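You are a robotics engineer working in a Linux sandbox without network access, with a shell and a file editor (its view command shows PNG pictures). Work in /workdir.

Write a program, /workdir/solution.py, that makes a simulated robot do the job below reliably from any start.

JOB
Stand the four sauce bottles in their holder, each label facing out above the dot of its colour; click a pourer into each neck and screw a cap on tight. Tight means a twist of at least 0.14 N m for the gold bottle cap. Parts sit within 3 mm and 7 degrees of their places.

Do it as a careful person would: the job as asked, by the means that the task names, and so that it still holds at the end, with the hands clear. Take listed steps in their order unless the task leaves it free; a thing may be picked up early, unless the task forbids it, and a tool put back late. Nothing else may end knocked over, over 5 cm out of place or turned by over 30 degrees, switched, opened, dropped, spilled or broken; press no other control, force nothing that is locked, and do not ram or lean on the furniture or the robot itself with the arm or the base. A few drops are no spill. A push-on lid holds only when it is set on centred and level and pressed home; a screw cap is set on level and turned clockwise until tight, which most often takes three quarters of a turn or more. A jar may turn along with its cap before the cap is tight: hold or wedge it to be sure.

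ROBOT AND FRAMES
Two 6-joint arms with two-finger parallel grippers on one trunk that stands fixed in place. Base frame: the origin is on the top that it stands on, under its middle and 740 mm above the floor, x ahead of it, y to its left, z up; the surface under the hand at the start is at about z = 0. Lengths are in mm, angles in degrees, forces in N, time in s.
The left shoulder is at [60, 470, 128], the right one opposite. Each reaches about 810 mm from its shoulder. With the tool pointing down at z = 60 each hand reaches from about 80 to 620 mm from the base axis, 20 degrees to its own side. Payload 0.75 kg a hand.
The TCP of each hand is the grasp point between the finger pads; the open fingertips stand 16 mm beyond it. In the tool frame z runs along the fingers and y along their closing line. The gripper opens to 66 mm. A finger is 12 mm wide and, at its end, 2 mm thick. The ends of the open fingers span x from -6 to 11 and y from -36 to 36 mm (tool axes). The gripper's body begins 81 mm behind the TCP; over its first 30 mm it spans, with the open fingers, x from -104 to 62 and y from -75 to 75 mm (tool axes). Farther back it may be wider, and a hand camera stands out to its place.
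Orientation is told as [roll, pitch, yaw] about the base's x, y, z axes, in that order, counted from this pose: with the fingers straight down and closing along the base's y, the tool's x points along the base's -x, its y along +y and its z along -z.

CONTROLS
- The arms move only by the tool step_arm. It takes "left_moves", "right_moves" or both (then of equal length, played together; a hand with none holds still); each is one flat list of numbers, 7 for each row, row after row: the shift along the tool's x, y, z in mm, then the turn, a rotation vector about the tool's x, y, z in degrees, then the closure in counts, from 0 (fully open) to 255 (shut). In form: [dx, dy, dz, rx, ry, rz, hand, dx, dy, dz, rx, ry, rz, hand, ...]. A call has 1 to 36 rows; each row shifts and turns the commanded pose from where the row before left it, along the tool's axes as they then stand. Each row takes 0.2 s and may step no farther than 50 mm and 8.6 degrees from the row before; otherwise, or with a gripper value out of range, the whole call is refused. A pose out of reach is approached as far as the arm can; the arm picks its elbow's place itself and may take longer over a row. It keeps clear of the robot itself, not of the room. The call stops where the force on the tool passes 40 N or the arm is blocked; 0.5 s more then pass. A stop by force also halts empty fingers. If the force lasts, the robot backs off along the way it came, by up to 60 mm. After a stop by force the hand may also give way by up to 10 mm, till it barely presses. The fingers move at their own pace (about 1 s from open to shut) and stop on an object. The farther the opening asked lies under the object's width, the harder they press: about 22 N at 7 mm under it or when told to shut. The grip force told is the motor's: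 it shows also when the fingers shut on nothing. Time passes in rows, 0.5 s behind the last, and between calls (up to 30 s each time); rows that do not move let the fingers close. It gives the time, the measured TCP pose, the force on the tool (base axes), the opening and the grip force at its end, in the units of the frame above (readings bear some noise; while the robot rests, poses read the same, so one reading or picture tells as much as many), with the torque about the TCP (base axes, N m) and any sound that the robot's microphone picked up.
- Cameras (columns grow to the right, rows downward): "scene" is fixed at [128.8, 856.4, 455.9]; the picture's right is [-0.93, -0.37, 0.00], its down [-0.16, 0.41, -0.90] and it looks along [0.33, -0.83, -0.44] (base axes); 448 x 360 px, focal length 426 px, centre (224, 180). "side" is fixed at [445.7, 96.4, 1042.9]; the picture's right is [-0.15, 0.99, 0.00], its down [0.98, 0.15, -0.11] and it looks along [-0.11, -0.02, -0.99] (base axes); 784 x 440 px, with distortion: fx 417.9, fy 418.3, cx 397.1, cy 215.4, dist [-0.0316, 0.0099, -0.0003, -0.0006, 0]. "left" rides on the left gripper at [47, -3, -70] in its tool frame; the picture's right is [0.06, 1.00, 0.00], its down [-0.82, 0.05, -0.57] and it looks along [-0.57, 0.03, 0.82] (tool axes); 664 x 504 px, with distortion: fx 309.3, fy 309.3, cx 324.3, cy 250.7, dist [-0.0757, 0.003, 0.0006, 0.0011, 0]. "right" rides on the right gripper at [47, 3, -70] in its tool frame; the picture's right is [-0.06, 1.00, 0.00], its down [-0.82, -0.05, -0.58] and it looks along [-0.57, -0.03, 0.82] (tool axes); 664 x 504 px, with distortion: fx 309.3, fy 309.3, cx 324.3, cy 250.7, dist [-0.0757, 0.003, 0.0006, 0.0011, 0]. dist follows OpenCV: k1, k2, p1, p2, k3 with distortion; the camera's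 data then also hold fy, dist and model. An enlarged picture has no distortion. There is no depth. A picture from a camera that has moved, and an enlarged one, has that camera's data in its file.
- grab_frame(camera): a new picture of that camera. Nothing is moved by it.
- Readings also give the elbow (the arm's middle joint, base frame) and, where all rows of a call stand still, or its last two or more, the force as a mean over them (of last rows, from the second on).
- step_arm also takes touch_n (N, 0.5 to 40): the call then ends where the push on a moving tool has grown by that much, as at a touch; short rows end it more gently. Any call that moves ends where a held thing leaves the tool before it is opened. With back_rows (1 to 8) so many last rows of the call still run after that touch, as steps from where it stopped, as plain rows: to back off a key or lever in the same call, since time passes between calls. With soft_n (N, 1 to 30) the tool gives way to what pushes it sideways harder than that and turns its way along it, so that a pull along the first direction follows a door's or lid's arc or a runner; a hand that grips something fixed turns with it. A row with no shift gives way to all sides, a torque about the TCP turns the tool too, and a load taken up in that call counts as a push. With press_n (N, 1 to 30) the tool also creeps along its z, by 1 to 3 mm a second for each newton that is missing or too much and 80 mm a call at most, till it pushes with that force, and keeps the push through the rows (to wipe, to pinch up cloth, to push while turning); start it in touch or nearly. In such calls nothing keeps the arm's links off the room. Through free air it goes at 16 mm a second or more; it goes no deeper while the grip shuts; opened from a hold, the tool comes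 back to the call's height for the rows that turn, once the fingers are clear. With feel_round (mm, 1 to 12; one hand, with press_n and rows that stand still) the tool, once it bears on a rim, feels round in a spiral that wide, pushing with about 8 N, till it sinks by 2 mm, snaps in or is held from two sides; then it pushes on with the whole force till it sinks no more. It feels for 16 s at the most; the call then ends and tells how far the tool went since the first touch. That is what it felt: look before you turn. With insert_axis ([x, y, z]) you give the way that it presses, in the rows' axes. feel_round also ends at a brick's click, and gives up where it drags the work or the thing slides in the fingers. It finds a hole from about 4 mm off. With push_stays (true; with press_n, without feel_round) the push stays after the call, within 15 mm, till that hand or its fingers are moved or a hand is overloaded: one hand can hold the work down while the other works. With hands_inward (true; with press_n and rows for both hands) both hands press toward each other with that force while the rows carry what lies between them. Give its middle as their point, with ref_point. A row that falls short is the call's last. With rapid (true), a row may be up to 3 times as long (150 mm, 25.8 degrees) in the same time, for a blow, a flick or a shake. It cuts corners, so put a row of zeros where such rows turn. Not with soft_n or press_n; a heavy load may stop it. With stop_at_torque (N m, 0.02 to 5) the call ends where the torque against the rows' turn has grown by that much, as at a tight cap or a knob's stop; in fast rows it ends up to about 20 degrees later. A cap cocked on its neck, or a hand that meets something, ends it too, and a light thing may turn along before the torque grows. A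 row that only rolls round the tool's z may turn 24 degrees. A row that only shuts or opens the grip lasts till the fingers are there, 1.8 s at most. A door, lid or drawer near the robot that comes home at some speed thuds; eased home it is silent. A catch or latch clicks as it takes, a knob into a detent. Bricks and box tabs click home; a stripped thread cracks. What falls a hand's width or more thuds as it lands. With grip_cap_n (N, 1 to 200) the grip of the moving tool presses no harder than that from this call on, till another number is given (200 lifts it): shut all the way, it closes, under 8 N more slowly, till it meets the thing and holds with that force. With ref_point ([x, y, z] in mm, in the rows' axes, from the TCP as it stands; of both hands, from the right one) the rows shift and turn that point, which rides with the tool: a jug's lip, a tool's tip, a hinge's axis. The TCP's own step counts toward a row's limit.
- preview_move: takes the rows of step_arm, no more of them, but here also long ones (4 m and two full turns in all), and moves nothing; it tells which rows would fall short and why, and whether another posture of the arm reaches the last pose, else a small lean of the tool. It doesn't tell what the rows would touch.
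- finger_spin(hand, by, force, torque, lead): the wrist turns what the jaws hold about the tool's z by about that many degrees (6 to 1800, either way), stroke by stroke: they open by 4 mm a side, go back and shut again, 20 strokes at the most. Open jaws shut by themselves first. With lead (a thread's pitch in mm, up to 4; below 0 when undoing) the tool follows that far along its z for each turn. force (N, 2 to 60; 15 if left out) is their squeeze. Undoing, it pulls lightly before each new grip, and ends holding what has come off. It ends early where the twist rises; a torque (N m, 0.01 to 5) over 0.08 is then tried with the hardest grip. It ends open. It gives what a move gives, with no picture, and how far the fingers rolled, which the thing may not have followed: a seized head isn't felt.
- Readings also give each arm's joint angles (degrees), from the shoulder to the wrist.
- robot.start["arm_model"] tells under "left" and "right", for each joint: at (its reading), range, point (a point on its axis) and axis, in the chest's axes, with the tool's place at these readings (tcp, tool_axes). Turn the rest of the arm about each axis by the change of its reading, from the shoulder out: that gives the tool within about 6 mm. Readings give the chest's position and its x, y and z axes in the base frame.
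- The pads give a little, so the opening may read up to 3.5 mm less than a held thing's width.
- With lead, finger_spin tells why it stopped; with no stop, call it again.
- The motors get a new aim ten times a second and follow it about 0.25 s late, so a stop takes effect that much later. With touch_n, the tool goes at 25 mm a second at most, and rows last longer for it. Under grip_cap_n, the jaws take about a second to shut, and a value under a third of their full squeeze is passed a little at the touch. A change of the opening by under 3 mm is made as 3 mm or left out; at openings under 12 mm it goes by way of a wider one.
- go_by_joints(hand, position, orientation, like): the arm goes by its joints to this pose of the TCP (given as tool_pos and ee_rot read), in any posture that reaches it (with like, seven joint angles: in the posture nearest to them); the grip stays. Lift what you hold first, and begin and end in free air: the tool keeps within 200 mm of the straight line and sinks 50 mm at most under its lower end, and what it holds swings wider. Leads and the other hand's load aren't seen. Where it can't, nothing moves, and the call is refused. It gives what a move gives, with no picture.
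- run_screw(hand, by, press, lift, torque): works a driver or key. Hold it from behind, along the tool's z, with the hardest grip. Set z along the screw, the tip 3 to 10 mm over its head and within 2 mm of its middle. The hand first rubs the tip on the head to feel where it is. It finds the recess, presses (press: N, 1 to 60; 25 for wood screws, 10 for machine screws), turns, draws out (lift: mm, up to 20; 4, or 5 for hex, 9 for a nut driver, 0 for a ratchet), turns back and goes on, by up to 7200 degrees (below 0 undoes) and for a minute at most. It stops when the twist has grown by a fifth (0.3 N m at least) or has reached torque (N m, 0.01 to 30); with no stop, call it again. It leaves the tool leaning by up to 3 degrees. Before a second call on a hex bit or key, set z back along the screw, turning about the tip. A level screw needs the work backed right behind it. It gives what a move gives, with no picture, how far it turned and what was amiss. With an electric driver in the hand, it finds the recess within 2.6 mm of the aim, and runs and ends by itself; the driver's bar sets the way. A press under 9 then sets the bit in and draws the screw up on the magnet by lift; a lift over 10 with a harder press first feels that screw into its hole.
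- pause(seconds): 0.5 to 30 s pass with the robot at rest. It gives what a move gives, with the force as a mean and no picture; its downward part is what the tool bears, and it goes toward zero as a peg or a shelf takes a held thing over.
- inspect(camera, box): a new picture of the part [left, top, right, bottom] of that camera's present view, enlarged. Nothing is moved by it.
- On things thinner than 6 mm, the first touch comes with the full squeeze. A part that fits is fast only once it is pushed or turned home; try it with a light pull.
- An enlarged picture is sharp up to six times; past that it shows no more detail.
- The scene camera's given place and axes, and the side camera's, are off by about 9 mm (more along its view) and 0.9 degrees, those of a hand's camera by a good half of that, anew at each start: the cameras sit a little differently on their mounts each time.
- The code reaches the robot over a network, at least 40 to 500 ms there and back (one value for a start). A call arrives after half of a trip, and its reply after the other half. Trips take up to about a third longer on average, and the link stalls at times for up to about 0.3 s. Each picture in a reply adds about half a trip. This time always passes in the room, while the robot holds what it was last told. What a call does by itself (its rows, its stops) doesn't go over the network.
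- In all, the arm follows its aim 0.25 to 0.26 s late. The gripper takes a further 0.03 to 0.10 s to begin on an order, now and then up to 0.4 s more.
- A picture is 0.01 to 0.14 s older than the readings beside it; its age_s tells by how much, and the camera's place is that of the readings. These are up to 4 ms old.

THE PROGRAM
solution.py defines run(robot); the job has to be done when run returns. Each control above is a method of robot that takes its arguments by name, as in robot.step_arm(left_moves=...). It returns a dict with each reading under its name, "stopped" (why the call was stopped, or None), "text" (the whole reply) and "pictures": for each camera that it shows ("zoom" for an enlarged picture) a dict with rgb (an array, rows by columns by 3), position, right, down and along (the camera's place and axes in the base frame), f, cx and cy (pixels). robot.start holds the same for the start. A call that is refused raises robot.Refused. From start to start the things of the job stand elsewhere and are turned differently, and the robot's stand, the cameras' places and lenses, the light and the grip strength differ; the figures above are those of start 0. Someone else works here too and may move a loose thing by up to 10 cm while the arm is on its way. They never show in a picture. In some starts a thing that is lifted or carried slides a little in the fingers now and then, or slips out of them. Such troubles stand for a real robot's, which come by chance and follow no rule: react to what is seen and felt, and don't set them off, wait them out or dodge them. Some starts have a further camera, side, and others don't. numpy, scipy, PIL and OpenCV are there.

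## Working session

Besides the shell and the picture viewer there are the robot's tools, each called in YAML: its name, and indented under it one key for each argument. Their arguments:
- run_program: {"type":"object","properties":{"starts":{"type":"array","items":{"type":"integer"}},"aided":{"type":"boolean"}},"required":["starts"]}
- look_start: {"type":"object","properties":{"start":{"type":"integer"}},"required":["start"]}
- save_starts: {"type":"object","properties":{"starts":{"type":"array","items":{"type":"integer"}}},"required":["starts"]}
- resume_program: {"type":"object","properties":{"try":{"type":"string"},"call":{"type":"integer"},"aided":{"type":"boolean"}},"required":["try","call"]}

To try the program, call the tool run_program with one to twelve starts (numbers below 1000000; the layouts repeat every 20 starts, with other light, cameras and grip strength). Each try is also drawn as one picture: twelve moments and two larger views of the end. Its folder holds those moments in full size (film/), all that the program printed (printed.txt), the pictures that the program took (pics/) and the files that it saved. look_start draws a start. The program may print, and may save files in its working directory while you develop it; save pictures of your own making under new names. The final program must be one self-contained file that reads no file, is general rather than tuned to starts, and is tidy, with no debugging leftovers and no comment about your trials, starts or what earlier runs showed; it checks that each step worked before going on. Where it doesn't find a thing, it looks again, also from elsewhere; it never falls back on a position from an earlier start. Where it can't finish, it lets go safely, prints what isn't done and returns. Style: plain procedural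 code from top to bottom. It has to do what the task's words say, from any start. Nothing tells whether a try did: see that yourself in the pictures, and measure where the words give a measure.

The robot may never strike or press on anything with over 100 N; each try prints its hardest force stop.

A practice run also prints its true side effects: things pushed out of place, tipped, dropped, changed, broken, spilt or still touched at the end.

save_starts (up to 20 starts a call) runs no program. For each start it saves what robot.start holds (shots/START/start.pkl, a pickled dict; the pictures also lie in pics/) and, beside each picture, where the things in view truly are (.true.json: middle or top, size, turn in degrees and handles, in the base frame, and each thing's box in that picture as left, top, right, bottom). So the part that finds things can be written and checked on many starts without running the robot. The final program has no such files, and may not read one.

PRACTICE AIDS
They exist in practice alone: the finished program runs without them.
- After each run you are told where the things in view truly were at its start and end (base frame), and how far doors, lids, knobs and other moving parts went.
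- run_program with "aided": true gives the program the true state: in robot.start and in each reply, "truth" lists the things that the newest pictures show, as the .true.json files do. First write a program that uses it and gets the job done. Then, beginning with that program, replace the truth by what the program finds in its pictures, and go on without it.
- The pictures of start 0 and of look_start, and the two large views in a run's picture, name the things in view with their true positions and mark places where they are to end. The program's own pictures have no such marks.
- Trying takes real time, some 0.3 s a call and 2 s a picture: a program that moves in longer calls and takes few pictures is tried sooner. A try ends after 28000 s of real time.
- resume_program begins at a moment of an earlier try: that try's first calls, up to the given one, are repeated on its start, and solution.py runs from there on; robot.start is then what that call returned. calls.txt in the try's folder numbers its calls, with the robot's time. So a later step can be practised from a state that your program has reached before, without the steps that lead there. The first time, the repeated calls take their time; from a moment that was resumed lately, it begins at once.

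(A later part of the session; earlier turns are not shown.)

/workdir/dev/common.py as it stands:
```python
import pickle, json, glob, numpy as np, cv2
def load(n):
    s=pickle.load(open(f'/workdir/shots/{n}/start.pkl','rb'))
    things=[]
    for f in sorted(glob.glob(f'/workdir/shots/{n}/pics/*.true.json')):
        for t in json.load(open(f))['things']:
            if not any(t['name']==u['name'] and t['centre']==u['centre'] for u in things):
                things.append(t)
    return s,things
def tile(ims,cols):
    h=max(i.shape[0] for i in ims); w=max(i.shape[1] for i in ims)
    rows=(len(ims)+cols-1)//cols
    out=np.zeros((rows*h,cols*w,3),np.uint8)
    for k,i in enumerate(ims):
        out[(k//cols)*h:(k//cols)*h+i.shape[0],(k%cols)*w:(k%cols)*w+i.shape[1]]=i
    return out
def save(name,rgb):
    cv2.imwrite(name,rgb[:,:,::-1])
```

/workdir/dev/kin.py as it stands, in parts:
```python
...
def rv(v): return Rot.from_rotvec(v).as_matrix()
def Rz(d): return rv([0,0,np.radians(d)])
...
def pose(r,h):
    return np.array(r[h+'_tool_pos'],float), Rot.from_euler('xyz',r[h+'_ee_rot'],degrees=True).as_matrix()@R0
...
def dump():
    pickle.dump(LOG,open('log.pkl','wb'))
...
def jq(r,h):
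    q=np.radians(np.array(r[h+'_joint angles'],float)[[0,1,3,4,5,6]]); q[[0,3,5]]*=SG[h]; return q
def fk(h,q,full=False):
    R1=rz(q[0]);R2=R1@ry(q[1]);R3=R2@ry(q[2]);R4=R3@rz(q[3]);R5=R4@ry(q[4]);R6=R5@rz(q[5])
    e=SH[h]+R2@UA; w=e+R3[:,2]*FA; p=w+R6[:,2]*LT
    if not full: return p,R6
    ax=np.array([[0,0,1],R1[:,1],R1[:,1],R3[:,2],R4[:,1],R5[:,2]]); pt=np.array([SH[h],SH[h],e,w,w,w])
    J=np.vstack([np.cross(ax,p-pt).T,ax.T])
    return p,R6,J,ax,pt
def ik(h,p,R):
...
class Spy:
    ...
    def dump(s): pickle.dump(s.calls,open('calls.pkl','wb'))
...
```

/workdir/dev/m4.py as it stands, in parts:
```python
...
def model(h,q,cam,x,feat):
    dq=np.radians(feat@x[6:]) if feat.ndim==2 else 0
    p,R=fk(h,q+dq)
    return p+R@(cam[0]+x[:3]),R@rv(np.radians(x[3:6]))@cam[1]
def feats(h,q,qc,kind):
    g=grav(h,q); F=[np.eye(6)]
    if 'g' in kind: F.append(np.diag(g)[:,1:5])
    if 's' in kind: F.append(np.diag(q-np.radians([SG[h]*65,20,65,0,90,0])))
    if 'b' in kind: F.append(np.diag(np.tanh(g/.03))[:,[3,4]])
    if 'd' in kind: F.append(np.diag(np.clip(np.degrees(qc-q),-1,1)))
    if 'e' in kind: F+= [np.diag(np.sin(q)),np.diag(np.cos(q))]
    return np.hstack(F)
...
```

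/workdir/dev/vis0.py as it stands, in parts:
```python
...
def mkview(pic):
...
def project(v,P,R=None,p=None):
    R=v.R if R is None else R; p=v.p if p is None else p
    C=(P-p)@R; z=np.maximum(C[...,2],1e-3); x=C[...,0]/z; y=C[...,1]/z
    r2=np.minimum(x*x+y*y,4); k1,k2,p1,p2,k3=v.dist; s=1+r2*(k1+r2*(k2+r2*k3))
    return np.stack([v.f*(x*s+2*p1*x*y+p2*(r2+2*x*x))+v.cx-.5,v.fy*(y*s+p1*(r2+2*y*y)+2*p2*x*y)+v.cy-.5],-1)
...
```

View /workdir/start0/pics/000_side.png

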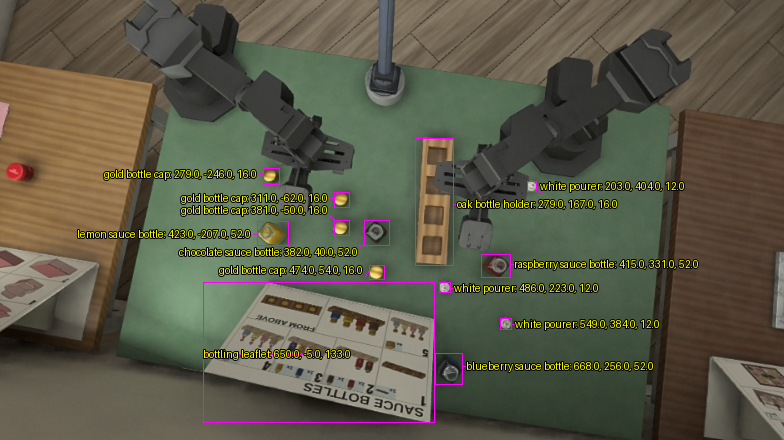

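View /workdir/start0/pics/000_right.png

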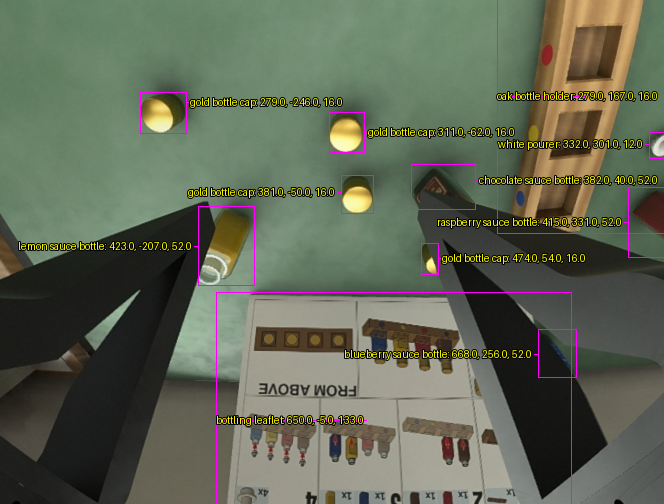

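```bash
cd /workdir; cat dev/m6.py; cat dev/m7.py; python3 -c "
import sys; sys.path.insert(0,'dev')
from common import *
for n in range(20):
    s,T=load(n)
    print(n, ' | '.join('%s %d,%d,%d'%(''.join(w[:2] for w in t['name'].split()[-3:]),t['centre'][0],t['centre'][1],t['yaw']) for t in T))
s,T=load(0)
for t in T: print(t)
"
```

```text
import sys; sys.path.insert(0,'/workdir/dev')
from vis0 import *
from scipy.optimize import least_squares
src=open('dev/m4.py').read(); exec(src[src.index('np.set_print'):src.index('for run in')])
V=NS(f=309.3,fy=309.3,cx=324.3,cy=250.7,dist=np.array([-0.0757,0.003,0.0006,0.0011,0]))
def geo(X,kind,g):
    X=X.copy();out=kind<2
    X[out,0]*=1+g[0]/155;X[out,1]*=1+g[1]/37
    xs=np.round((X[:,0]-37)/74)*74+37
    X[~out,0]=(xs*(1+g[2]/74)+(X[:,0]-xs)*(1+g[3]/22.3))[~out];X[~out,1]*=1+g[3]/22.3
    X[kind==2,2]+=g[4];X[kind==3,2]+=g[5]
    return X
for run in ('005_start11','005_start4','005_start16','004_start3'):
  D=pickle.load(open(f'dev/poses_{run}.pkl','rb'))
  hol=[t for t in pickle.load(open(f'runs/{run}/log.pkl','rb'))[0][1]['truth'] if 'holder' in t['name']][0]
  Rh=Rz(hol['yaw']);c=np.r_[hol['centre'][:2],0]
  for h in ('left','right'):
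    S=[]
    for hh,k,qc,r,F in D:
        if hh!=h or F.n<.7*F.tot or F.n<90: continue
        p,R=pose(r,h);q=ik(h,p,R)
        S.append((q,qc,(R.T@(F.p0-p),R.T@F.R0),F))
    for kind in ('','g'):
        FE=[feats(h,q,qc,kind) for q,qc,cc,F in S];n=6+FE[0].shape[1]
        def raw(x):
            out=[]
            for (q,qc,cc,F),fe in zip(S,FE):
                p,R=model(h,q,cc,x[:n],fe); out.append(((project(V,geo(F.X,F.kind,x[n:])@Rh.T+c,R,p)+x[n+6:n+8]-F.m)*F.nn).sum(1))
            return out
        pr=np.r_[[4]*3,[.6]*3,[4]*6,[3]*(n-12),[1]*6,.01,.01]
        o=least_squares(lambda x:np.r_[np.concatenate(raw(x))/.5,x/pr],np.zeros(n+8),loss='soft_l1',max_nfev=25)
        e=raw(o.x)
        print(run,h,len(S),kind.ljust(3),'px %.2f'%(1.48*np.median(abs(np.concatenate(e)))),'free %.2f'%np.median([s[3].rms for s in S]),o.x[:n],o.x[n:n+6])
import sys; sys.path.insert(0,'/workdir/dev')
from vis0 import *
from scipy.optimize import least_squares
np.set_printoptions(precision=2,suppress=True,linewidth=190)
L=pickle.load(open('runs/006_start15/log.pkl','rb'))
obs=[]
for i in (2,5,11):
    t,r=L[i];pic=r['pictures']['left'];v=mkview(pic);p,R=pose(r,'left')
    v.R=R.T@v.R;v.p=R.T@(v.p-p);w=r['left_grip_width']/2
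    g=cv2.GaussianBlur(pic['rgb'][...,1].astype('f4'),(0,0),.7)
    big=cv2.resize(g,None,fx=4,fy=4,interpolation=cv2.INTER_CUBIC)
    m=(big<95).astype('u1')
    for c in cv2.findContours(m,cv2.RETR_EXTERNAL,cv2.CHAIN_APPROX_NONE)[0]:
        if len(c)<2000: continue
        a=cv2.approxPolyDP(c,3,True)[:,0]/4-.375
        print(t[2],w,a[(a[:,1]<420)&(a[:,1]>150)].round(1).tolist())
    print(v.p,v.R.T.ravel())
save('view/a.png',np.clip(255*(L[11][1]['pictures']['left']['rgb']/255.)**.6,0,255).astype('u1'))
0 oaboho 279,167,5 | chsabo 382,40,-35 | rasabo 415,331,150 | lesabo 423,-207,-32 | blsabo 668,256,-114 | whpo 203,404,-167 | whpo 549,384,173 | whpo 486,223,14 | whpo 332,301,-139 | goboca 474,54,38 | goboca 381,-50,118 | goboca 279,-246,-43 | goboca 311,-62,-65 | bole 650,-5,-93
1 oaboho 424,87,119 | chsabo 202,48,-87 | rasabo 300,453,93 | lesabo 390,-310,21 | blsabo 419,349,111 | whpo 285,70,-4 | whpo 199,103,-73 | whpo 176,161,-136 | whpo 271,391,-173 | goboca 191,-130,-29 | goboca 337,-133,164 | goboca 430,-167,126 | goboca 186,-234,-17 | bole 645,122,-90
2 oaboho 171,112,-1 | chsabo 187,-353,-65 | rasabo 510,341,-9 | lesabo 547,-321,50 | blsabo 463,201,132 | whpo 457,5,-152 | whpo 220,237,-147 | whpo 322,-93,-121 | whpo 383,307,101 | goboca 289,-4,139 | goboca 301,-266,0 | goboca 373,-32,26 | goboca 164,-44,-152 | bole 608,-38,-91
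3 oaboho 266,-60,91 | chsabo 409,-2,-138 | rasabo 379,154,72 | lesabo 411,-266,-98 | blsabo 439,297,12 | whpo 287,300,-70 | whpo 157,85,-51 | whpo 542,238,168 | whpo 397,68,-7 | goboca 475,-351,147 | goboca 313,-276,-110 | goboca 391,-110,-74 | goboca 386,-366,-39
4 oaboho 261,9,128 | chsabo 432,-107,-103 | rasabo 344,215,-67 | lesabo 280,-362,-157 | blsabo 101,203,-154 | whpo 432,69,-162 | whpo 435,283,-8 | whpo 241,236,75 | whpo 403,350,171 | goboca 206,-192,16 | goboca 300,-209,-3 | goboca 389,-230,104 | goboca 91,-320,-74 | bole 602,15,-92
5 oaboho 334,142,-91 | chsabo 342,-154,172 | rasabo 110,264,37 | lesabo 417,41,-27 | blsabo 426,427,-140 | whpo 418,167,-126 | whpo 243,188,129 | whpo 143,178,-36 | whpo 261,320,-156 | goboca 365,-318,179 | goboca 476,-173,-14 | goboca 264,-176,-48 | goboca 233,-19,-124 | bole 615,118,-91
6 oaboho 245,-190,3 | chsabo 467,-282,-11 | rasabo 306,96,28 | lesabo 259,-308,-24 | blsabo 391,245,-150 | whpo 139,205,-20 | whpo 303,406,-76 | whpo 175,139,3 | whpo 537,345,-80 | goboca 233,48,-17 | goboca 341,-70,93 | goboca 202,-50,94 | goboca 410,-17,-41 | bole 584,14,-96
7 oaboho 285,-143,-179 | chsabo 449,-455,137 | rasabo 367,231,-78 | lesabo 459,-342,41 | blsabo 203,243,-91 | whpo 366,87,-5 | whpo 312,155,170 | whpo 462,291,-99 | whpo 435,-12,18 | goboca 156,-296,106 | goboca 282,41,-107 | goboca 381,-243,129 | goboca 318,-315,-90
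8 oaboho 375,-82,90 | chsabo 413,-309,-3 | rasabo 148,73,56 | lesabo 185,-105,172 | blsabo 350,128,47 | whpo 127,247,-169 | whpo 488,246,84 | whpo 458,-81,-165 | whpo 203,212,52 | goboca 266,-74,15 | goboca 214,-224,16 | goboca 485,-452,-80 | goboca 268,-267,3 | bole 604,-120,-92
9 oaboho 363,92,-178 | chsabo 464,-81,-111 | rasabo 307,229,-2 | lesabo 327,-41,-138 | blsabo 578,361,180 | whpo 439,320,42 | whpo 247,365,27 | whpo 459,188,-54 | whpo 473,384,-5 | goboca 448,-278,-41 | goboca 497,-150,88 | goboca 321,-271,-73 | goboca 355,-122,46 | bole 652,69,-91
10 oaboho 251,210,166 | chsabo 407,-104,89 | rasabo 509,151,31 | lesabo 161,80,2 | blsabo 269,434,-41 | whpo 486,303,-139 | whpo 286,-90,166 | whpo 474,356,-5 | whpo 336,416,-91 | goboca 523,-3,-49 | goboca 350,-331,103 | goboca 485,69,38 | goboca 314,-256,-110 | bole 666,7,-90
11 oaboho 294,-69,170 | chsabo 335,-446,150 | rasabo 388,160,156 | lesabo 440,-225,-129 | blsabo 402,247,32 | whpo 450,183,-87 | whpo 612,249,4 | whpo 162,340,73 | whpo 284,159,148 | goboca 144,-248,-26 | goboca 267,-299,154 | goboca 326,-168,171 | goboca 248,-235,23 | bole 594,-49,-86
12 oaboho 387,-9,96 | chsabo 265,-244,-6 | rasabo 219,188,-63 | lesabo 313,-415,126 | blsabo 352,352,-122 | whpo 270,-28,-160 | whpo 216,114,178 | whpo 523,231,-127 | whpo 366,202,30 | goboca 110,-61,46 | goboca 261,-151,31 | goboca 336,-303,-150 | goboca 177,-147,11 | bole 593,-105,-92
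13 oaboho 273,7,19 | chsabo 542,-233,23 | rasabo 425,401,46 | lesabo 302,-131,-92 | blsabo 337,219,26 | whpo 471,204,-178 | whpo 359,339,67 | whpo 186,404,-9 | whpo 496,480,79 | goboca 455,-295,48 | goboca 305,-213,-49 | goboca 389,-275,130 | goboca 493,-161,11 | bole 618,153,-90
14 oaboho 230,187,3 | chsabo 298,35,6 | rasabo 150,320,-72 | lesabo 365,-39,-35 | blsabo 483,417,152 | whpo 311,398,176 | whpo 410,418,81 | whpo 236,315,-72 | whpo 362,399,81 | goboca 206,-69,-66 | goboca 178,-269,8 | goboca 381,-134,125 | goboca 316,-333,0 | bole 555,66,-89
15 oaboho 427,-33,-87 | chsabo 181,-164,91 | rasabo 353,313,-74 | lesabo 220,0,51 | blsabo 282,170,42 | whpo 590,399,-83 | whpo 455,275,167 | whpo 296,63,115 | whpo 540,278,90 | goboca 507,-4,97 | goboca 517,-314,10 | goboca 280,-323,-119 | goboca 335,-188,166 | bole 645,12,-91
16 oaboho 222,-17,-4 | chsabo 441,-401,-54 | rasabo 259,97,-77 | lesabo 168,-303,66 | blsabo 97,257,26 | whpo 228,170,-41 | whpo 375,255,107 | whpo 300,250,162 | whpo 132,126,-75 | goboca 316,-295,-141 | goboca 211,-207,93 | goboca 353,-382,31 | goboca 126,-171,-134 | bole 537,-7,-88
17 oaboho 389,32,146 | chsabo 576,-173,-112 | rasabo 438,367,-59 | lesabo 383,-149,-20 | blsabo 525,420,109 | whpo 212,368,-2 | whpo 250,187,69 | whpo 438,188,11 | whpo 266,314,-148 | goboca 481,-132,-155 | goboca 523,-263,-70 | goboca 469,-206,-98 | goboca 161,-70,-161 | bole 658,118,-91
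18 oaboho 361,199,-84 | chsabo 353,-279,-123 | rasabo 480,151,-83 | lesabo 481,-273,-114 | blsabo 470,338,28 | whpo 259,166,-166 | whpo 85,181,-41 | whpo 273,393,122 | whpo 448,252,46 | goboca 411,-35,-55 | goboca 406,-122,146 | goboca 468,63,38 | goboca 173,19,-35 | bole 656,21,-90
19 oaboho 375,169,92 | chsabo 313,-83,72 | rasabo 484,469,-94 | lesabo 478,108,95 | blsabo 352,420,-108 | whpo 215,300,-158 | whpo 234,424,-36 | whpo 262,136,-63 | whpo 264,529,102 | goboca 228,-24,44 | goboca 334,-204,-49 | goboca 537,-136,77 | goboca 467,-125,44 | bole 640,138,-94
{'name': 'oak bottle holder', 'centre': [279.0, 167.0, 16.0], 'size': [310.0, 74.0, 32.0], 'yaw': 5.0, 'tilt': 0, 'foot_top_z': [0.0, 32.0], 'box': [199, -44, 316, 231]}
{'name': 'chocolate sauce bottle', 'centre': [382.0, 40.0, 52.0], 'size': [43.0, 43.0, 104.0], 'yaw': -35.0, 'tilt': 0, 'foot_top_z': [0.0, 104.0], 'box': [123, 158, 195, 225]}
{'name': 'raspberry sauce bottle', 'centre': [415.0, 331.0, 52.0], 'size': [43.0, 43.0, 104.0], 'yaw': 150.0, 'tilt': 0, 'foot_top_z': [0.0, 104.0], 'box': [380, 190, 430, 261]}
{'name': 'lemon sauce bottle', 'centre': [423.0, -207.0, 52.0], 'size': [43.0, 43.0, 104.0], 'yaw': -32.0, 'tilt': 0, 'foot_top_z': [0.0, 104.0], 'box': [-41, 190, 25, 254]}
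{'name': 'blueberry sauce bottle', 'centre': [668.0, 256.0, 52.0], 'size': [43.0, 43.0, 104.0], 'yaw': -114.0, 'tilt': 0, 'foot_top_z': [0.0, 104.0], 'box': [318, 326, 352, 393]}
{'name': 'white pourer', 'centre': [203.0, 404.0, 12.0], 'size': [26.0, 26.0, 23.0], 'yaw': -167.0, 'tilt': 0, 'foot_top_z': [0.0, 23.0], 'box': [493, 11, 521, 42]}
{'name': 'white pourer', 'centre': [549.0, 384.0, 12.0], 'size': [26.0, 26.0, 23.0], 'yaw': 173.0, 'tilt': 0, 'foot_top_z': [0.0, 23.0], 'box': [410, 281, 427, 297]}
{'name': 'white pourer', 'centre': [486.0, 223.0, 12.0], 'size': [26.0, 26.0, 23.0], 'yaw': 14.0, 'tilt': 0, 'foot_top_z': [0.0, 23.0], 'box': [309, 246, 327, 263]}
{'name': 'white pourer', 'centre': [332.0, 301.0, 12.0], 'size': [26.0, 26.0, 23.0], 'yaw': -139.0, 'tilt': 0, 'foot_top_z': [0.0, 23.0], 'box': [377, 135, 400, 157]}
{'name': 'gold bottle cap', 'centre': [474.0, 54.0, 16.0], 'size': [33.0, 33.0, 32.0], 'yaw': 38.0, 'tilt': 0, 'foot_top_z': [0.0, 32.0]}
{'name': 'gold bottle cap', 'centre': [381.0, -50.0, 16.0], 'size': [33.0, 33.0, 32.0], 'yaw': 118.0, 'tilt': 0, 'foot_top_z': [0.0, 32.0], 'box': [77, 165, 118, 201]}
{'name': 'gold bottle cap', 'centre': [279.0, -246.0, 16.0], 'size': [33.0, 33.0, 32.0], 'yaw': -43.0, 'tilt': 0, 'foot_top_z': [0.0, 32.0]}
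{'name': 'gold bottle cap', 'centre': [311.0, -62.0, 16.0], 'size': [33.0, 33.0, 32.0], 'yaw': -65.0, 'tilt': 0, 'foot_top_z': [0.0, 32.0], 'box': [45, 105, 93, 144]}
{'name': 'bottling leaflet', 'centre': [650.0, -5.0, 133.0], 'size': [420.0, 193.0, 265.0], 'yaw': -93.0, 'tilt': 0, 'foot_top_z': [0.0, 265.0], 'box': [53, 286, 309, 530]}
```

```bash
cd /workdir; sed -n 1,40p dev/m4.py; cat > dev/m8.py <<'E'
import sys; sys.path.insert(0,'/workdir/dev')
from vis0 import *
from scipy.optimize import least_squares
np.set_printoptions(precision=2,suppress=True,linewidth=190)
L=pickle.load(open('runs/006_start15/log.pkl','rb'))
t,r=L[2];pic=r['pictures']['left'];v=mkview(pic);p,R=pose(r,'left')
v.R=R.T@v.R;v.p=R.T@(v.p-p); print(v.p,v.R)
# (half opening, side, apex, far corner, inner-edge point, outer-edge point)
O=[(33,-1,(207.7,161.5),(213.3,192.3),(160.9,307.9),(-0.4,199.7)),(33,1,(431.2,176.4),(423.4,205.9),(463.9,331.4),(545.6,210.4)),
   (16.55,-1,(263.1,164.4),(265.6,195.9),(226.1,317.1),None),(16.55,1,(376.9,172.9),(371.9,203.4),(404.1,362.6),None)]
def dl(a,b,m):
    t=(b-a)/np.linalg.norm(b-a); return (m-a)@[-t[1],t[0]]
def f(x):
    Rc=rv(x[3:6])@v.R;pc=v.p+x[:3];o=[]
    for w,s,A,B,I,U in O:
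        a=np.array([x[6],s*(w+x[7]),16]);b=np.array([-x[6],s*(w+x[7]),16+x[12]])
        ua,ub=project(v,a,Rc,pc),project(v,b,Rc,pc)
        o+=[*(ua-A),*(ub-B)]
        d=np.array([x[8],s*x[9],-1]); P=project(v,b+np.outer(np.linspace(0,70,141),d),Rc,pc); k=np.linalg.norm(P-I,axis=1).argmin(); k=min(k,139); o.append(dl(P[k],P[k+1],np.array(I)))
        if U:
            d=np.array([x[10],s*x[11],-1]); P=project(v,a+np.outer(np.linspace(0,60,141),d),Rc,pc); k=np.linalg.norm(P-U,axis=1).argmin(); k=min(k,139); o.append(dl(P[k],P[k+1],np.array(U)))
    return np.r_[o,x[:3]/20,x[3:6]/.02,(x[10]+x[8])*3,x[12]*2]
o=least_squares(f,[0,0,0,0,0,0,6,0,-.3,0,.3,.1,0]);print(o.x,np.degrees(o.x[3:6]),o.fun)
E
python3 dev/m8.py
```

```text
import sys; sys.path.insert(0,'/workdir/dev')
from vis0 import *
from scipy.optimize import least_squares
np.set_printoptions(precision=2,suppress=True,linewidth=190)
def grav(h,q):
    p,R,J,ax,pt=fk(h,q,True)
    e,w=pt[2],pt[3]
    ms=[(0.8,SH[h]+(e-SH[h])*.6,1),(0.6,(e+w)/2,2),(0.4,w,3),(0.7,w+R[:,2]*70-R[:,0]*10,5)]
    return np.array([sum(ax[j]@np.cross(c-pt[j],[0,0,-9.81*m]) for m,c,k in ms if k>=j) for j in range(6)])/1000
def model(h,q,cam,x,feat):
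    dq=np.radians(feat@x[6:]) if feat.ndim==2 else 0
    p,R=fk(h,q+dq)
    return p+R@(cam[0]+x[:3]),R@rv(np.radians(x[3:6]))@cam[1]
def feats(h,q,qc,kind):
    g=grav(h,q); F=[np.eye(6)]
    if 'g' in kind: F.append(np.diag(g)[:,1:5])
    if 's' in kind: F.append(np.diag(q-np.radians([SG[h]*65,20,65,0,90,0])))
    if 'b' in kind: F.append(np.diag(np.tanh(g/.03))[:,[3,4]])
    if 'd' in kind: F.append(np.diag(np.clip(np.degrees(qc-q),-1,1)))
    if 'e' in kind: F+= [np.diag(np.sin(q)),np.diag(np.cos(q))]
    return np.hstack(F)
for run in ('005_start11','005_start4','005_start16','004_start3'):
  D=pickle.load(open(f'dev/poses_{run}.pkl','rb'))
  for h in ('left','right'):
    S=[]
    for hh,k,qc,r,F in D:
        if hh!=h or F.n<.6*F.tot or F.n<90 or np.degrees(np.sqrt(F.cov[0,0]+F.cov[1,1]))>.9: continue
        p,R=pose(r,h);q=ik(h,p,R)
        S.append((q,qc,(R.T@(F.p0-p),R.T@F.R0),F))
    for kind in ('','g','gs','gb','ge'):
        FE=[feats(h,q,qc,kind) for q,qc,c,F in S];n=6+FE[0].shape[1]
        def raw(x):
            out=[]
            for (q,qc,c,F),fe in zip(S,FE):
                p,R=model(h,q,c,x,fe); out.append(np.r_[Rot.from_matrix(F.R@R.T).as_rotvec(),F.p-p])
            return np.array(out)
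        Wt=[np.linalg.inv(np.linalg.cholesky(F.cov*2+np.diag([np.radians(.15)**2]*3+[.5**2]*3))) for q,qc,c,F in S]
        pr=np.r_[[4]*3,[.6]*3,[4]*6,[3]*(n-12)]
        f=lambda x:np.r_[np.concatenate([w@e for w,e in zip(Wt,raw(x))]),x/pr]
        o=least_squares(f,np.zeros(n),loss='soft_l1');e=raw(o.x);e[:,:3]=np.degrees(e[:,:3])
[ 48.94  -2.33 -69.02] [[ 0.06 -0.82 -0.57]
 [ 1.    0.05  0.03]
 [ 0.   -0.57  0.82]]
[-11.4    1.65  -2.7    0.01  -0.    -0.01   5.04   0.2   -0.36   0.1    0.34  -0.23   0.17] [ 0.38 -0.22 -0.44] [ 0.5   0.25 -0.6   0.58 -0.38  0.    0.17  0.04 -0.29  0.3  -0.35  0.    0.68  0.36 -0.49 -0.06  0.18  0.34 -0.65  0.07 -0.79  0.13 -0.57  0.08 -0.13  0.33 -0.2  -0.38 -0.06  0.33]
```

```bash
cd /workdir; python3 - <<'E'
import sys; sys.path.insert(0,'/workdir/dev')
from vis0 import *
np.set_printoptions(precision=2,suppress=True,linewidth=190)
for n in range(0,20,2):
    s,T=load(n)
    for h in ('left','right'):
        p,R=pose(s,h);pic=s['pictures'][h]
        Rc=R.T@np.c_[pic['right'],pic['down'],pic['along']]
        print(n,h,R.T@(pic['position']-p),Rot.from_matrix(Rc).as_rotvec(degrees=True),pic['f'],pic['cx'],pic['cy'],list(s['pictures']),np.array(s['pictures']['scene']['position']) if h=='left' else '')
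L=pickle.load(open('runs/003_start5/log.pkl','rb'))
print([(i,t) for i,(t,r) in enumerate(L) if r.get('pictures')][:40])
E
```

```text
0 left [ 45.72  -1.62 -69.03] [-27.95 -26.42  83.64] 309.3 324.3 250.7 ['scene', 'right', 'left', 'side'] [128.8 856.4 455.9]
0 right [ 47.58   2.33 -69.9 ] [-26.83 -28.58  90.25] 309.3 324.3 250.7 ['scene', 'right', 'left', 'side'] 
2 left [ 48.51  -2.79 -69.61] [-28.   -26.44  83.6 ] 309.3 324.3 250.7 ['scene', 'right', 'left', 'side'] [-379.7  607.2  459.4]
2 right [ 47.18   3.15 -69.71] [-26.82 -28.49  90.11] 309.3 324.3 250.7 ['scene', 'right', 'left', 'side'] 
4 left [ 48.18  -3.95 -69.71] [-28.01 -26.34  83.73] 309.3 324.3 250.7 ['scene', 'right', 'left', 'side'] [ 463.7 -836.5  400.5]
4 right [ 47.41   3.14 -70.3 ] [-26.76 -28.48  90.32] 309.3 324.3 250.7 ['scene', 'right', 'left', 'side'] 
6 left [ 45.9   -2.85 -69.44] [-28.2  -26.48  83.57] 309.3 324.3 250.7 ['scene', 'right', 'left', 'side'] [-497.3 -796.4  662.7]
6 right [ 47.66   2.3  -69.77] [-26.94 -28.54  90.22] 309.3 324.3 250.7 ['scene', 'right', 'left', 'side'] 
8 left [ 48.88  -1.54 -69.18] [-28.05 -26.33  83.59] 309.3 324.3 250.7 ['scene', 'right', 'left', 'side'] [-263.8  625.2  486.9]
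8 right [ 46.93   2.99 -69.74] [-26.93 -28.43  90.17] 309.3 324.3 250.7 ['scene', 'right', 'left', 'side'] 
10 left [ 48.21  -4.67 -69.43] [-28.14 -26.39  83.61] 309.3 324.3 250.7 ['scene', 'right', 'left', 'side'] [133.5 884.8 507.4]
10 right [ 47.4    3.21 -69.73] [-26.91 -28.48  90.25] 309.3 324.3 250.7 ['scene', 'right', 'left', 'side'] 
12 left [ 46.32  -4.04 -69.24] [-28.06 -26.41  83.64] 309.3 324.3 250.7 ['scene', 'right', 'left', 'side'] [-545.3 -947.8  558.6]
12 right [ 47.57   2.81 -69.87] [-26.85 -28.45  90.19] 309.3 324.3 250.7 ['scene', 'right', 'left', 'side'] 
14 left [ 48.36  -3.61 -69.57] [-27.94 -26.43  83.69] 309.3 324.3 250.7 ['scene', 'right', 'left', 'side'] [ 439.  -818.4  319.7]
14 right [ 47.18   3.13 -70.12] [-26.77 -28.5   90.3 ] 309.3 324.3 250.7 ['scene', 'right', 'left', 'side'] 
16 left [ 45.36  -3.03 -69.41] [-28.16 -26.35  83.57] 309.3 324.3 250.7 ['scene', 'right', 'left', 'side'] [553.1 711.  442.6]
16 right [ 47.68   2.29 -69.89] [-26.93 -28.46  90.21] 309.3 324.3 250.7 ['scene', 'right', 'left', 'side'] 
18 left [ 46.18  -1.3  -69.29] [-28.16 -26.37  83.6 ] 309.3 324.3 250.7 ['scene', 'right', 'left', 'side'] [  427.3 -1118.9   615.6]
18 right [ 46.91   2.63 -69.93] [-26.9  -28.55  90.21] 309.3 324.3 250.7 ['scene', 'right', 'left', 'side'] 
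[(0, 'start'), (1, 'scene oak bottle holder'), (2, 'scene chocolate sauce bottle'), (3, 'scene raspberry sauce bottle'), (4, 'scene lemon sauce bottle'), (5, 'scene blueberry sauce bottle'), (6, 'scene white pourer'), (7, 'scene white pourer'), (8, 'scene white pourer'), (9, 'scene white pourer'), (10, 'scene gold bottle cap'), (11, 'scene gold bottle cap'), (12, 'scene gold bottle cap'), (13, 'scene gold bottle cap'), (14, 'scene bottling leaflet'), (15, 'side oak bottle holder'), (16, 'side chocolate sauce bottle'), (17, 'side raspberry sauce bottle'), (18, 'side lemon sauce bottle'), (19, 'side blueberry sauce bottle'), (22, 'pic'), (24, 'pic'), (26, 'pic'), (28, 'pic'), (30, 'pic'), (32, 'pic'), (34, 'pic'), (36, 'pic'), (38, 'pic'), (40, 'pic'), (42, 'pic'), (44, 'pic'), (46, 'pic'), (48, 'pic'), (50, 'pic'), (52, 'pic'), (54, 'pic'), (56, 'pic'), (58, 'pic'), (60, 'pic')]
```

```bash
cd /workdir; python3 - <<'E'
import sys; sys.path.insert(0,'/workdir/dev')
from vis0 import *
np.set_printoptions(precision=2,suppress=True,linewidth=190)
for run in ('005_start11','005_start16'):
  L=pickle.load(open(f'runs/{run}/log.pkl','rb'))
  for h in ('left','right'):
    M=[]
    for t,r in L:
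        if h not in r.get('pictures',{}): continue
        p,R=pose(r,h);pic=r['pictures'][h]
        Rc=R.T@np.c_[pic['right'],pic['down'],pic['along']]
        pj,Rj=fk(h,jq(r,h))
        M.append(np.r_[R.T@(pic['position']-p),Rot.from_matrix(Rc).as_rotvec(degrees=True),R.T@(pj-p),Rj.T@(pic['position']-pj)])
    M=np.array(M); print(run,h,M[0]);print(M[1:].mean(0));print(M[1:].std(0))
    if run=='005_start11' and h=='left': print(M[:14])
print({k:v for k,v in L[3][1]['pictures']['left'].items() if k!='rgb'}, L[3][1]['text'])
E
```

```text
005_start11 left [ 47.11  -1.43 -69.22 -28.09 -26.55  83.67   0.02   0.15  -0.36  47.09  -1.73 -68.85]
[ 47.68  -2.12 -69.5  -28.09 -26.5   83.65   0.06   0.04   0.08  47.68  -2.21 -69.53]
[0.98 0.63 0.19 0.06 0.05 0.04 0.24 0.26 0.28 1.04 0.62 0.31]
[[ 47.11  -1.43 -69.22 -28.09 -26.55  83.67   0.02   0.15  -0.36  47.09  -1.73 -68.85]
 [ 46.73  -1.44 -69.43 -28.03 -26.48  83.67   0.3    0.18   0.3   46.45  -1.63 -69.72]
 [ 48.41  -1.95 -69.72 -28.13 -26.51  83.64   0.24   0.33  -0.24  48.26  -2.34 -69.42]
 [ 48.73  -1.91 -69.61 -28.12 -26.53  83.63  -0.06   0.14  -0.09  48.77  -2.19 -69.53]
 [ 48.11  -3.87 -69.31 -28.13 -26.39  83.71  -0.19  -0.11  -0.37  48.41  -3.86 -68.86]
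 [ 48.36  -2.03 -69.48 -28.12 -26.51  83.64   0.17   0.13   0.06  48.24  -2.27 -69.5 ]
 [ 48.61  -1.83 -69.26 -28.12 -26.53  83.63   0.21   0.69  -0.22  48.43  -2.46 -69.02]
 [ 47.07  -1.59 -69.37 -28.08 -26.5   83.6   -0.     0.13   0.39  47.16  -1.62 -69.7 ]
 [ 48.77  -2.8  -69.65 -28.12 -26.57  83.68   0.03  -0.26   0.22  48.77  -2.7  -69.85]
 [ 48.92  -2.65 -70.01 -28.17 -26.47  83.69   0.18   0.14   0.03  48.84  -2.81 -69.96]
 [ 47.29  -1.17 -69.19 -28.05 -26.53  83.62  -0.07   0.18   0.38  47.38  -1.35 -69.55]
 [ 48.05  -1.76 -69.34 -28.17 -26.47  83.61  -0.13   0.36  -0.23  48.26  -2.07 -69.06]
 [ 48.26  -1.91 -69.3  -28.12 -26.55  83.56   0.3   -0.27   0.62  48.08  -1.66 -69.84]
 [ 46.44  -2.25 -69.53 -27.98 -26.44  83.62   0.22  -0.09  -0.17  46.33  -2.2  -69.28]]
005_start11 right [ 46.81   2.54 -69.9  -26.8  -28.64  90.22  -0.     0.19  -0.2   46.83   2.44 -69.68]
[ 47.22   2.8  -69.93 -26.89 -28.56  90.23  -0.01  -0.03   0.13  47.25   2.86 -70.04]
[0.35 0.35 0.17 0.06 0.08 0.03 0.28 0.22 0.25 0.4  0.39 0.33]
005_start16 left [ 45.36  -3.03 -69.41 -28.16 -26.35  83.57  -0.22  -0.05  -0.25  45.65  -2.96 -69.1 ]
[ 47.87  -2.35 -69.31 -28.07 -26.41  83.59   0.15  -0.05   0.13  47.77  -2.33 -69.41]
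[1.34 1.11 0.26 0.05 0.06 0.04 0.23 0.22 0.28 1.37 1.13 0.3 ]
005_start16 right [ 47.68   2.29 -69.89 -26.93 -28.46  90.21   0.32  -0.2    0.19  47.57   2.48 -69.94]
[ 47.42   2.63 -69.82 -26.9  -28.51  90.15   0.13   0.05   0.23  47.37   2.62 -69.98]
[0.48 0.42 0.16 0.07 0.07 0.04 0.24 0.24 0.24 0.47 0.43 0.21]
{'position': array([155.2,  31.3, 277.8]), 'right': array([-0.73,  0.68, -0.06]), 'down': array([0.6 , 0.68, 0.42]), 'along': array([ 0.33,  0.27, -0.9 ]), 'f': 309.3, 'cx': 324.3, 'cy': 250.7, 'fy': 309.3, 'dist': array([-0.08,  0.  ,  0.  ,  0.  ,  0.  ]), 'model': 'radial', 'age_s': 0.022} clock: 28.3
left_tool_pos: [180.2, 52.8, 201.5]
left_ee_rot: [-4.2, 9.8, 42.7]
left_force: [3.4, -5.3, 2.7]
left_mean force: [2.74, -6.64, 2.44]
left_ft_torque: [0.2, 0.14, -0.07]
left_grip_width: 66.0
left_grasp_force: 0.1
left_joint angles: [70.6, 9.3, 0.0, 83.9, 7.5, 79.1, 112.6]
left_elbow: [95.9, 369.1, 414.8]
right_tool_pos: [328.2, -480.0, 300.9]
right_ee_rot: [0.3, -0.2, -0.1]
right_force: [-2.8, -0.2, -2.0]
right_mean force: [-2.62, 0.43, -1.24]
right_ft_torque: [-0.01, -0.04, 0.0]
right_grip_width: 66.0
right_grasp_force: 0.2
right_joint angles: [-2.3, -15.8, 0.0, 92.8, 0.3, 102.9, -2.2]
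right_elbow: [36.0, -468.8, 433.0]
chest position: [-0.2, 0.1, 128.2]
chest axes: [[1.0, 0.0, 0.0], [0.0, 1.0, 0.0], [0.0, 0.0, 1.0]]
```

```bash
cd /workdir; python3 - <<'E'
import sys; sys.path.insert(0,'/workdir/dev')
from vis0 import *
np.set_printoptions(precision=2,suppress=True,linewidth=190)
for run in ('005_start11','005_start16','005_start4','004_start3'):
  L=pickle.load(open(f'runs/{run}/log.pkl','rb'))
  for h in ('left','right'):
    A=[];b=[];B=[]
    for t,r in L:
        if h not in r.get('pictures',{}): continue
        p,R=pose(r,h);pic=r['pictures'][h]
        A.append(np.c_[R,np.eye(3)]);b.append(pic['position']-p)
        U,_,Vt=np.linalg.svd(np.c_[pic['right'],pic['down'],pic['along']]);B.append(Rot.from_matrix(R.T@U@Vt).as_rotvec(degrees=True))
    A=np.vstack(A);b=np.concatenate(b);x=np.linalg.lstsq(A,b,rcond=None)[0]
    print(run,h,x,(A@x-b).reshape(-1,3).std(0),np.mean(B,0),np.std(B,0))
np.set_printoptions(precision=6)
print({k:v for k,v in L[3][1]['pictures']['left'].items() if k!='rgb'})
E
```

```text
005_start11 left [ 47.27  -2.73 -70.01   0.25   1.32  -0.58] [0.14 0.14 0.16] [-28.09 -26.5   83.65] [0.05 0.05 0.04]
005_start11 right [ 47.26   2.81 -70.25   0.33  -0.32  -0.33] [0.12 0.17 0.15] [-26.88 -28.57  90.23] [0.07 0.08 0.03]
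005_start16 left [ 47.3   -2.87 -70.08   1.88   0.13  -0.79] [0.21 0.16 0.14] [-28.07 -26.41  83.59] [0.06 0.06 0.04]
005_start16 right [ 47.24   2.85 -69.92  -0.27  -0.6   -0.13] [0.15 0.17 0.15] [-26.91 -28.51  90.15] [0.07 0.07 0.04]
005_start4 left [ 47.26  -2.81 -70.16  -0.81  -1.15  -0.65] [0.12 0.16 0.16] [-28.04 -26.49  83.67] [0.05 0.05 0.04]
005_start4 right [ 47.32   2.85 -69.7   -0.17   0.32   0.22] [0.15 0.16 0.18] [-26.85 -28.53  90.28] [0.06 0.05 0.03]
004_start3 left [ 47.24  -2.86 -70.18  -0.15   1.71  -0.83] [0.13 0.18 0.15] [-28.08 -26.49  83.66] [0.05 0.05 0.05]
004_start3 right [ 47.25   2.88 -70.29   0.47  -0.32  -0.41] [0.13 0.13 0.18] [-26.85 -28.56  90.24] [0.04 0.06 0.03]
{'position': array([216.1,  62.5, 228.7]), 'right': array([ 0.8986, -0.4054,  0.1681]), 'down': array([-0.4371, -0.7927,  0.4249]), 'along': array([-0.0389, -0.4553, -0.8895]), 'f': 309.3, 'cx': 324.3, 'cy': 250.7, 'fy': 309.3, 'dist': array([-0.0757,  0.003 ,  0.0006,  0.0011,  0.    ]), 'model': 'radial', 'age_s': 0.035}
```

```bash
cd /workdir; cat > dev/m9.py <<'E'
import sys; sys.path.insert(0,'/workdir/dev')
from vis0 import *
from scipy.optimize import least_squares
src=open('dev/m4.py').read(); exec(src[src.index('np.set_print'):src.index('for run in')])
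V=NS(f=309.3,fy=309.3,cx=324.3,cy=250.7,dist=np.array([-0.0757,0.003,0.0006,0.0011,0]))
MT={'left':(np.array([47.27,-2.85,-70.1]),rv(np.radians([-28.07,-26.47,83.64]))),'right':(np.array([47.27,2.85,-70.1]),rv(np.radians([-26.87,-28.54,90.22])))}
out={}
for run in ('005_start11','005_start4','005_start16','004_start3'):
  D=pickle.load(open(f'dev/poses_{run}.pkl','rb'))
  hol=[t for t in pickle.load(open(f'runs/{run}/log.pkl','rb'))[0][1]['truth'] if 'holder' in t['name']][0]
  Rh=Rz(hol['yaw']);c=np.r_[hol['centre'][:2],0]
  for h in ('left','right'):
    S=[]
    for hh,k,qc,r,F in D:
        if hh!=h or F.n<.7*F.tot or F.n<90: continue
        p,R=pose(r,h);q=ik(h,p,R)
        S.append((q,qc,MT[h],F))
    for kind in ('','g','gb'):
        FE=[feats(h,q,qc,kind) for q,qc,cc,F in S];n=6+FE[0].shape[1]
        def raw(x):
            o=[]
            for (q,qc,cc,F),fe in zip(S,FE):
                p,R=model(h,q,cc,x[:n],fe); o.append(((project(V,F.X@Rz(x[n+2]).T@Rh.T+c+[x[n],x[n+1],0],R,p)-F.m)*F.nn).sum(1))
            return o
        pr=np.r_[[6]*3,[.6]*3,[4]*6,[3]*(n-12),.3,.3,.3]
        o=least_squares(lambda x:np.r_[np.concatenate(raw(x))/2,x/pr],np.zeros(n+3),loss='soft_l1',f_scale=.5,max_nfev=25)
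        e=raw(o.x)
        print(run,h,len(S),kind.ljust(3),'px %.2f'%(1.48*np.median(abs(np.concatenate(e)))),o.x[:n])
        if kind=='g': out[run,h]=o.x
pickle.dump(out,open('dev/cal_m9.pkl','wb'))
E
time python3 dev/m9.py
```

```text
005_start11 left 24     px 0.35 [ 6.77  3.01 -9.07 -0.48 -0.49  0.02 -0.11  0.03 -0.05 -1.74 -1.91  4.05]
005_start11 left 24 g   px 0.35 [  6.31   3.07 -10.56  -0.45  -0.34   0.02  -0.14   0.05   1.08  -1.74  -2.1    3.97   0.01  -0.26  -0.76   0.34]
005_start11 left 24 gb  px 0.36 [  6.33   3.09 -10.94  -0.45  -0.33   0.02  -0.15   0.25   0.92  -1.75  -2.07   3.98  -0.    -0.25  -0.77   0.12  -0.01   0.02]
005_start11 right 24     px 0.35 [-2.47 -1.72 -1.32  0.36  0.32 -0.02  1.75  0.69 -0.47 -5.84  0.48 -1.81]
005_start11 right 24 g   px 0.32 [-2.51 -1.83  0.88  0.33  0.27 -0.02  1.77  0.44  1.04 -5.85  0.51 -1.74 -0.01 -0.34  0.71  0.9 ]
005_start11 right 24 gb  px 0.31 [-2.49 -1.6   0.86  0.38  0.25 -0.02  1.83  0.63  0.7  -5.86  0.5  -1.67 -0.03 -0.29  0.47  0.53  0.02  0.03]
005_start4 left 22     px 0.32 [-1.7  -1.8  -0.79 -0.71  0.25 -0.02 -0.26  0.43 -0.42  2.7   1.82 -1.71]
005_start4 left 22 g   px 0.32 [-1.52 -1.52 -1.71 -0.66  0.25 -0.02 -0.32  1.17 -0.25  2.72  1.84 -1.73 -0.06 -0.1  -0.45 -0.22]
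005_start4 left 22 gb  px 0.32 [-1.51 -1.59 -1.72 -0.66  0.25 -0.02 -0.31  1.15 -0.37  2.72  1.86 -1.74 -0.06 -0.07 -0.31 -1.23 -0.01  0.06]
005_start4 right 24     px 0.34 [-9.63 -3.91  5.47 -0.14  0.12  0.    0.23 -0.19  0.13  0.9  -1.4  -0.55]
005_start4 right 24 g   px 0.31 [-9.41 -3.93  4.26 -0.15  0.12  0.    0.26  0.2   0.35  0.88 -1.42 -0.54 -0.02 -0.08 -0.41 -0.28]
005_start4 right 24 gb  px 0.31 [-9.15 -3.98  3.69 -0.16  0.08  0.    0.22  0.27  0.4   0.93 -1.42 -0.57 -0.02 -0.09 -0.06 -0.45 -0.04 -0.  ]
005_start16 left 24     px 0.45 [-1.73  2.32  4.86 -0.17  0.08 -0.03 -0.8  -0.09  0.47 -0.22 -2.82 -0.56]
005_start16 left 24 g   px 0.43 [-1.84  2.21  3.87 -0.18  0.13 -0.03 -0.85 -0.01 -0.27 -0.15 -2.8  -0.63  0.01  0.16 -0.54 -0.32]
005_start16 left 24 gb  px 0.42 [-1.88  2.26  4.   -0.17  0.14 -0.03 -0.84 -0.07 -0.32 -0.16 -2.79 -0.63  0.02  0.18 -0.36 -0.24 -0.01 -0.01]
005_start16 right 24     px 0.33 [-8.13  5.08  7.87 -0.03  0.26 -0.04  1.01  0.16 -0.23 -1.95 -0.62 -1.16]
005_start16 right 24 g   px 0.31 [-8.11  5.07  7.93 -0.04  0.26 -0.04  0.99  0.19  0.8  -1.92 -0.57 -1.15 -0.   -0.26 -0.11  0.16]
005_start16 right 24 gb  px 0.31 [-8.08  5.06  7.95 -0.04  0.26 -0.04  0.99  0.22  0.72 -1.93 -0.56 -1.15 -0.   -0.25 -0.5   0.22  0.03 -0.01]
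004_start3 left 24     px 0.32 [ 1.56 -1.41  3.93 -0.22 -0.02 -0.02  0.68 -0.33 -0.65 -4.08 -0.62 -2.34]
004_start3 left 24 g   px 0.29 [ 1.8  -1.3   3.91 -0.19 -0.06 -0.02  0.66  0.13  0.28 -4.08 -0.55 -2.3  -0.04 -0.28 -0.15  0.27]
004_start3 left 24 gb  px 0.29 [ 1.72 -1.28  4.09 -0.19 -0.05 -0.03  0.66  0.09  0.42 -4.08 -0.55 -2.31 -0.04 -0.31 -0.23  0.36  0.01 -0.01]
004_start3 right 22     px 0.42 [-2.36  3.78 -3.41  0.06  0.12  0.02  2.52  0.15 -0.08 -3.11 -3.17  4.66]
004_start3 right 22 g   px 0.41 [-1.97  3.71 -5.84  0.05  0.12  0.02  2.53  0.92 -0.68 -3.07 -3.26  4.65 -0.05  0.09 -0.88 -1.07]
004_start3 right 22 gb  px 0.40 [-2.02  3.64 -5.84  0.03  0.16  0.02  2.53  0.81 -0.43 -3.09 -3.29  4.66 -0.04  0.05 -0.61 -0.27 -0.04 -0.08]
real	0m47.424s
user	1m25.169s
sys	0m2.037s
```

```bash
cd /workdir; cat > dev/m10.py <<'E'
import sys; sys.path.insert(0,'/workdir/dev')
from vis0 import *
from scipy.optimize import least_squares
np.set_printoptions(precision=2,suppress=True,linewidth=190)
C=pickle.load(open('dev/cal_m9.pkl','rb'))
V=NS(f=309.3,fy=309.3,cx=324.3,cy=250.7,dist=np.array([-0.0757,0.003,0.0006,0.0011,0]))
MT={'left':(np.array([47.27,-2.85,-70.1]),rv(np.radians([-28.07,-26.47,83.64]))),'right':(np.array([47.27,2.85,-70.1]),rv(np.radians([-26.87,-28.54,90.22])))}
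ims=[];comp={}
for (run,h),x in C.items():
    L=pickle.load(open(f'runs/{run}/log.pkl','rb'))
    G=np.array([mkview(r['pictures'][h]).n[...,1] for t,r in L[1:] if t[1]==h])
    m=np.percentile(G[:8],75,axis=0); comp[run,h]=m
    pc=MT[h][0]+x[:3];Rc=rv(np.radians(x[3:6]))@MT[h][1]
    im=np.dstack([np.clip(m*200,0,255).astype('u1')]*3)
    im=cv2.resize(im[110:290,130:530],None,fx=2,fy=2,interpolation=cv2.INTER_CUBIC)
    for s in (-1,1):
        for P in ([6,s*33,16],[-6,s*33,16]):
            u=(project(V,np.array(P,float),Rc,pc)-[130,110]+.5)*2-.5
            cv2.circle(im,tuple((u*16).astype(int)),24,(255,0,0),-1,shift=4)
    ims.append(im)
pickle.dump(comp,open('dev/fing.pkl','wb'))
save('view/a.png',cv2.resize(tile(ims,2),None,fx=.7,fy=.7,interpolation=cv2.INTER_AREA))
E
python3 dev/m10.py
```

```text
(no output)
```

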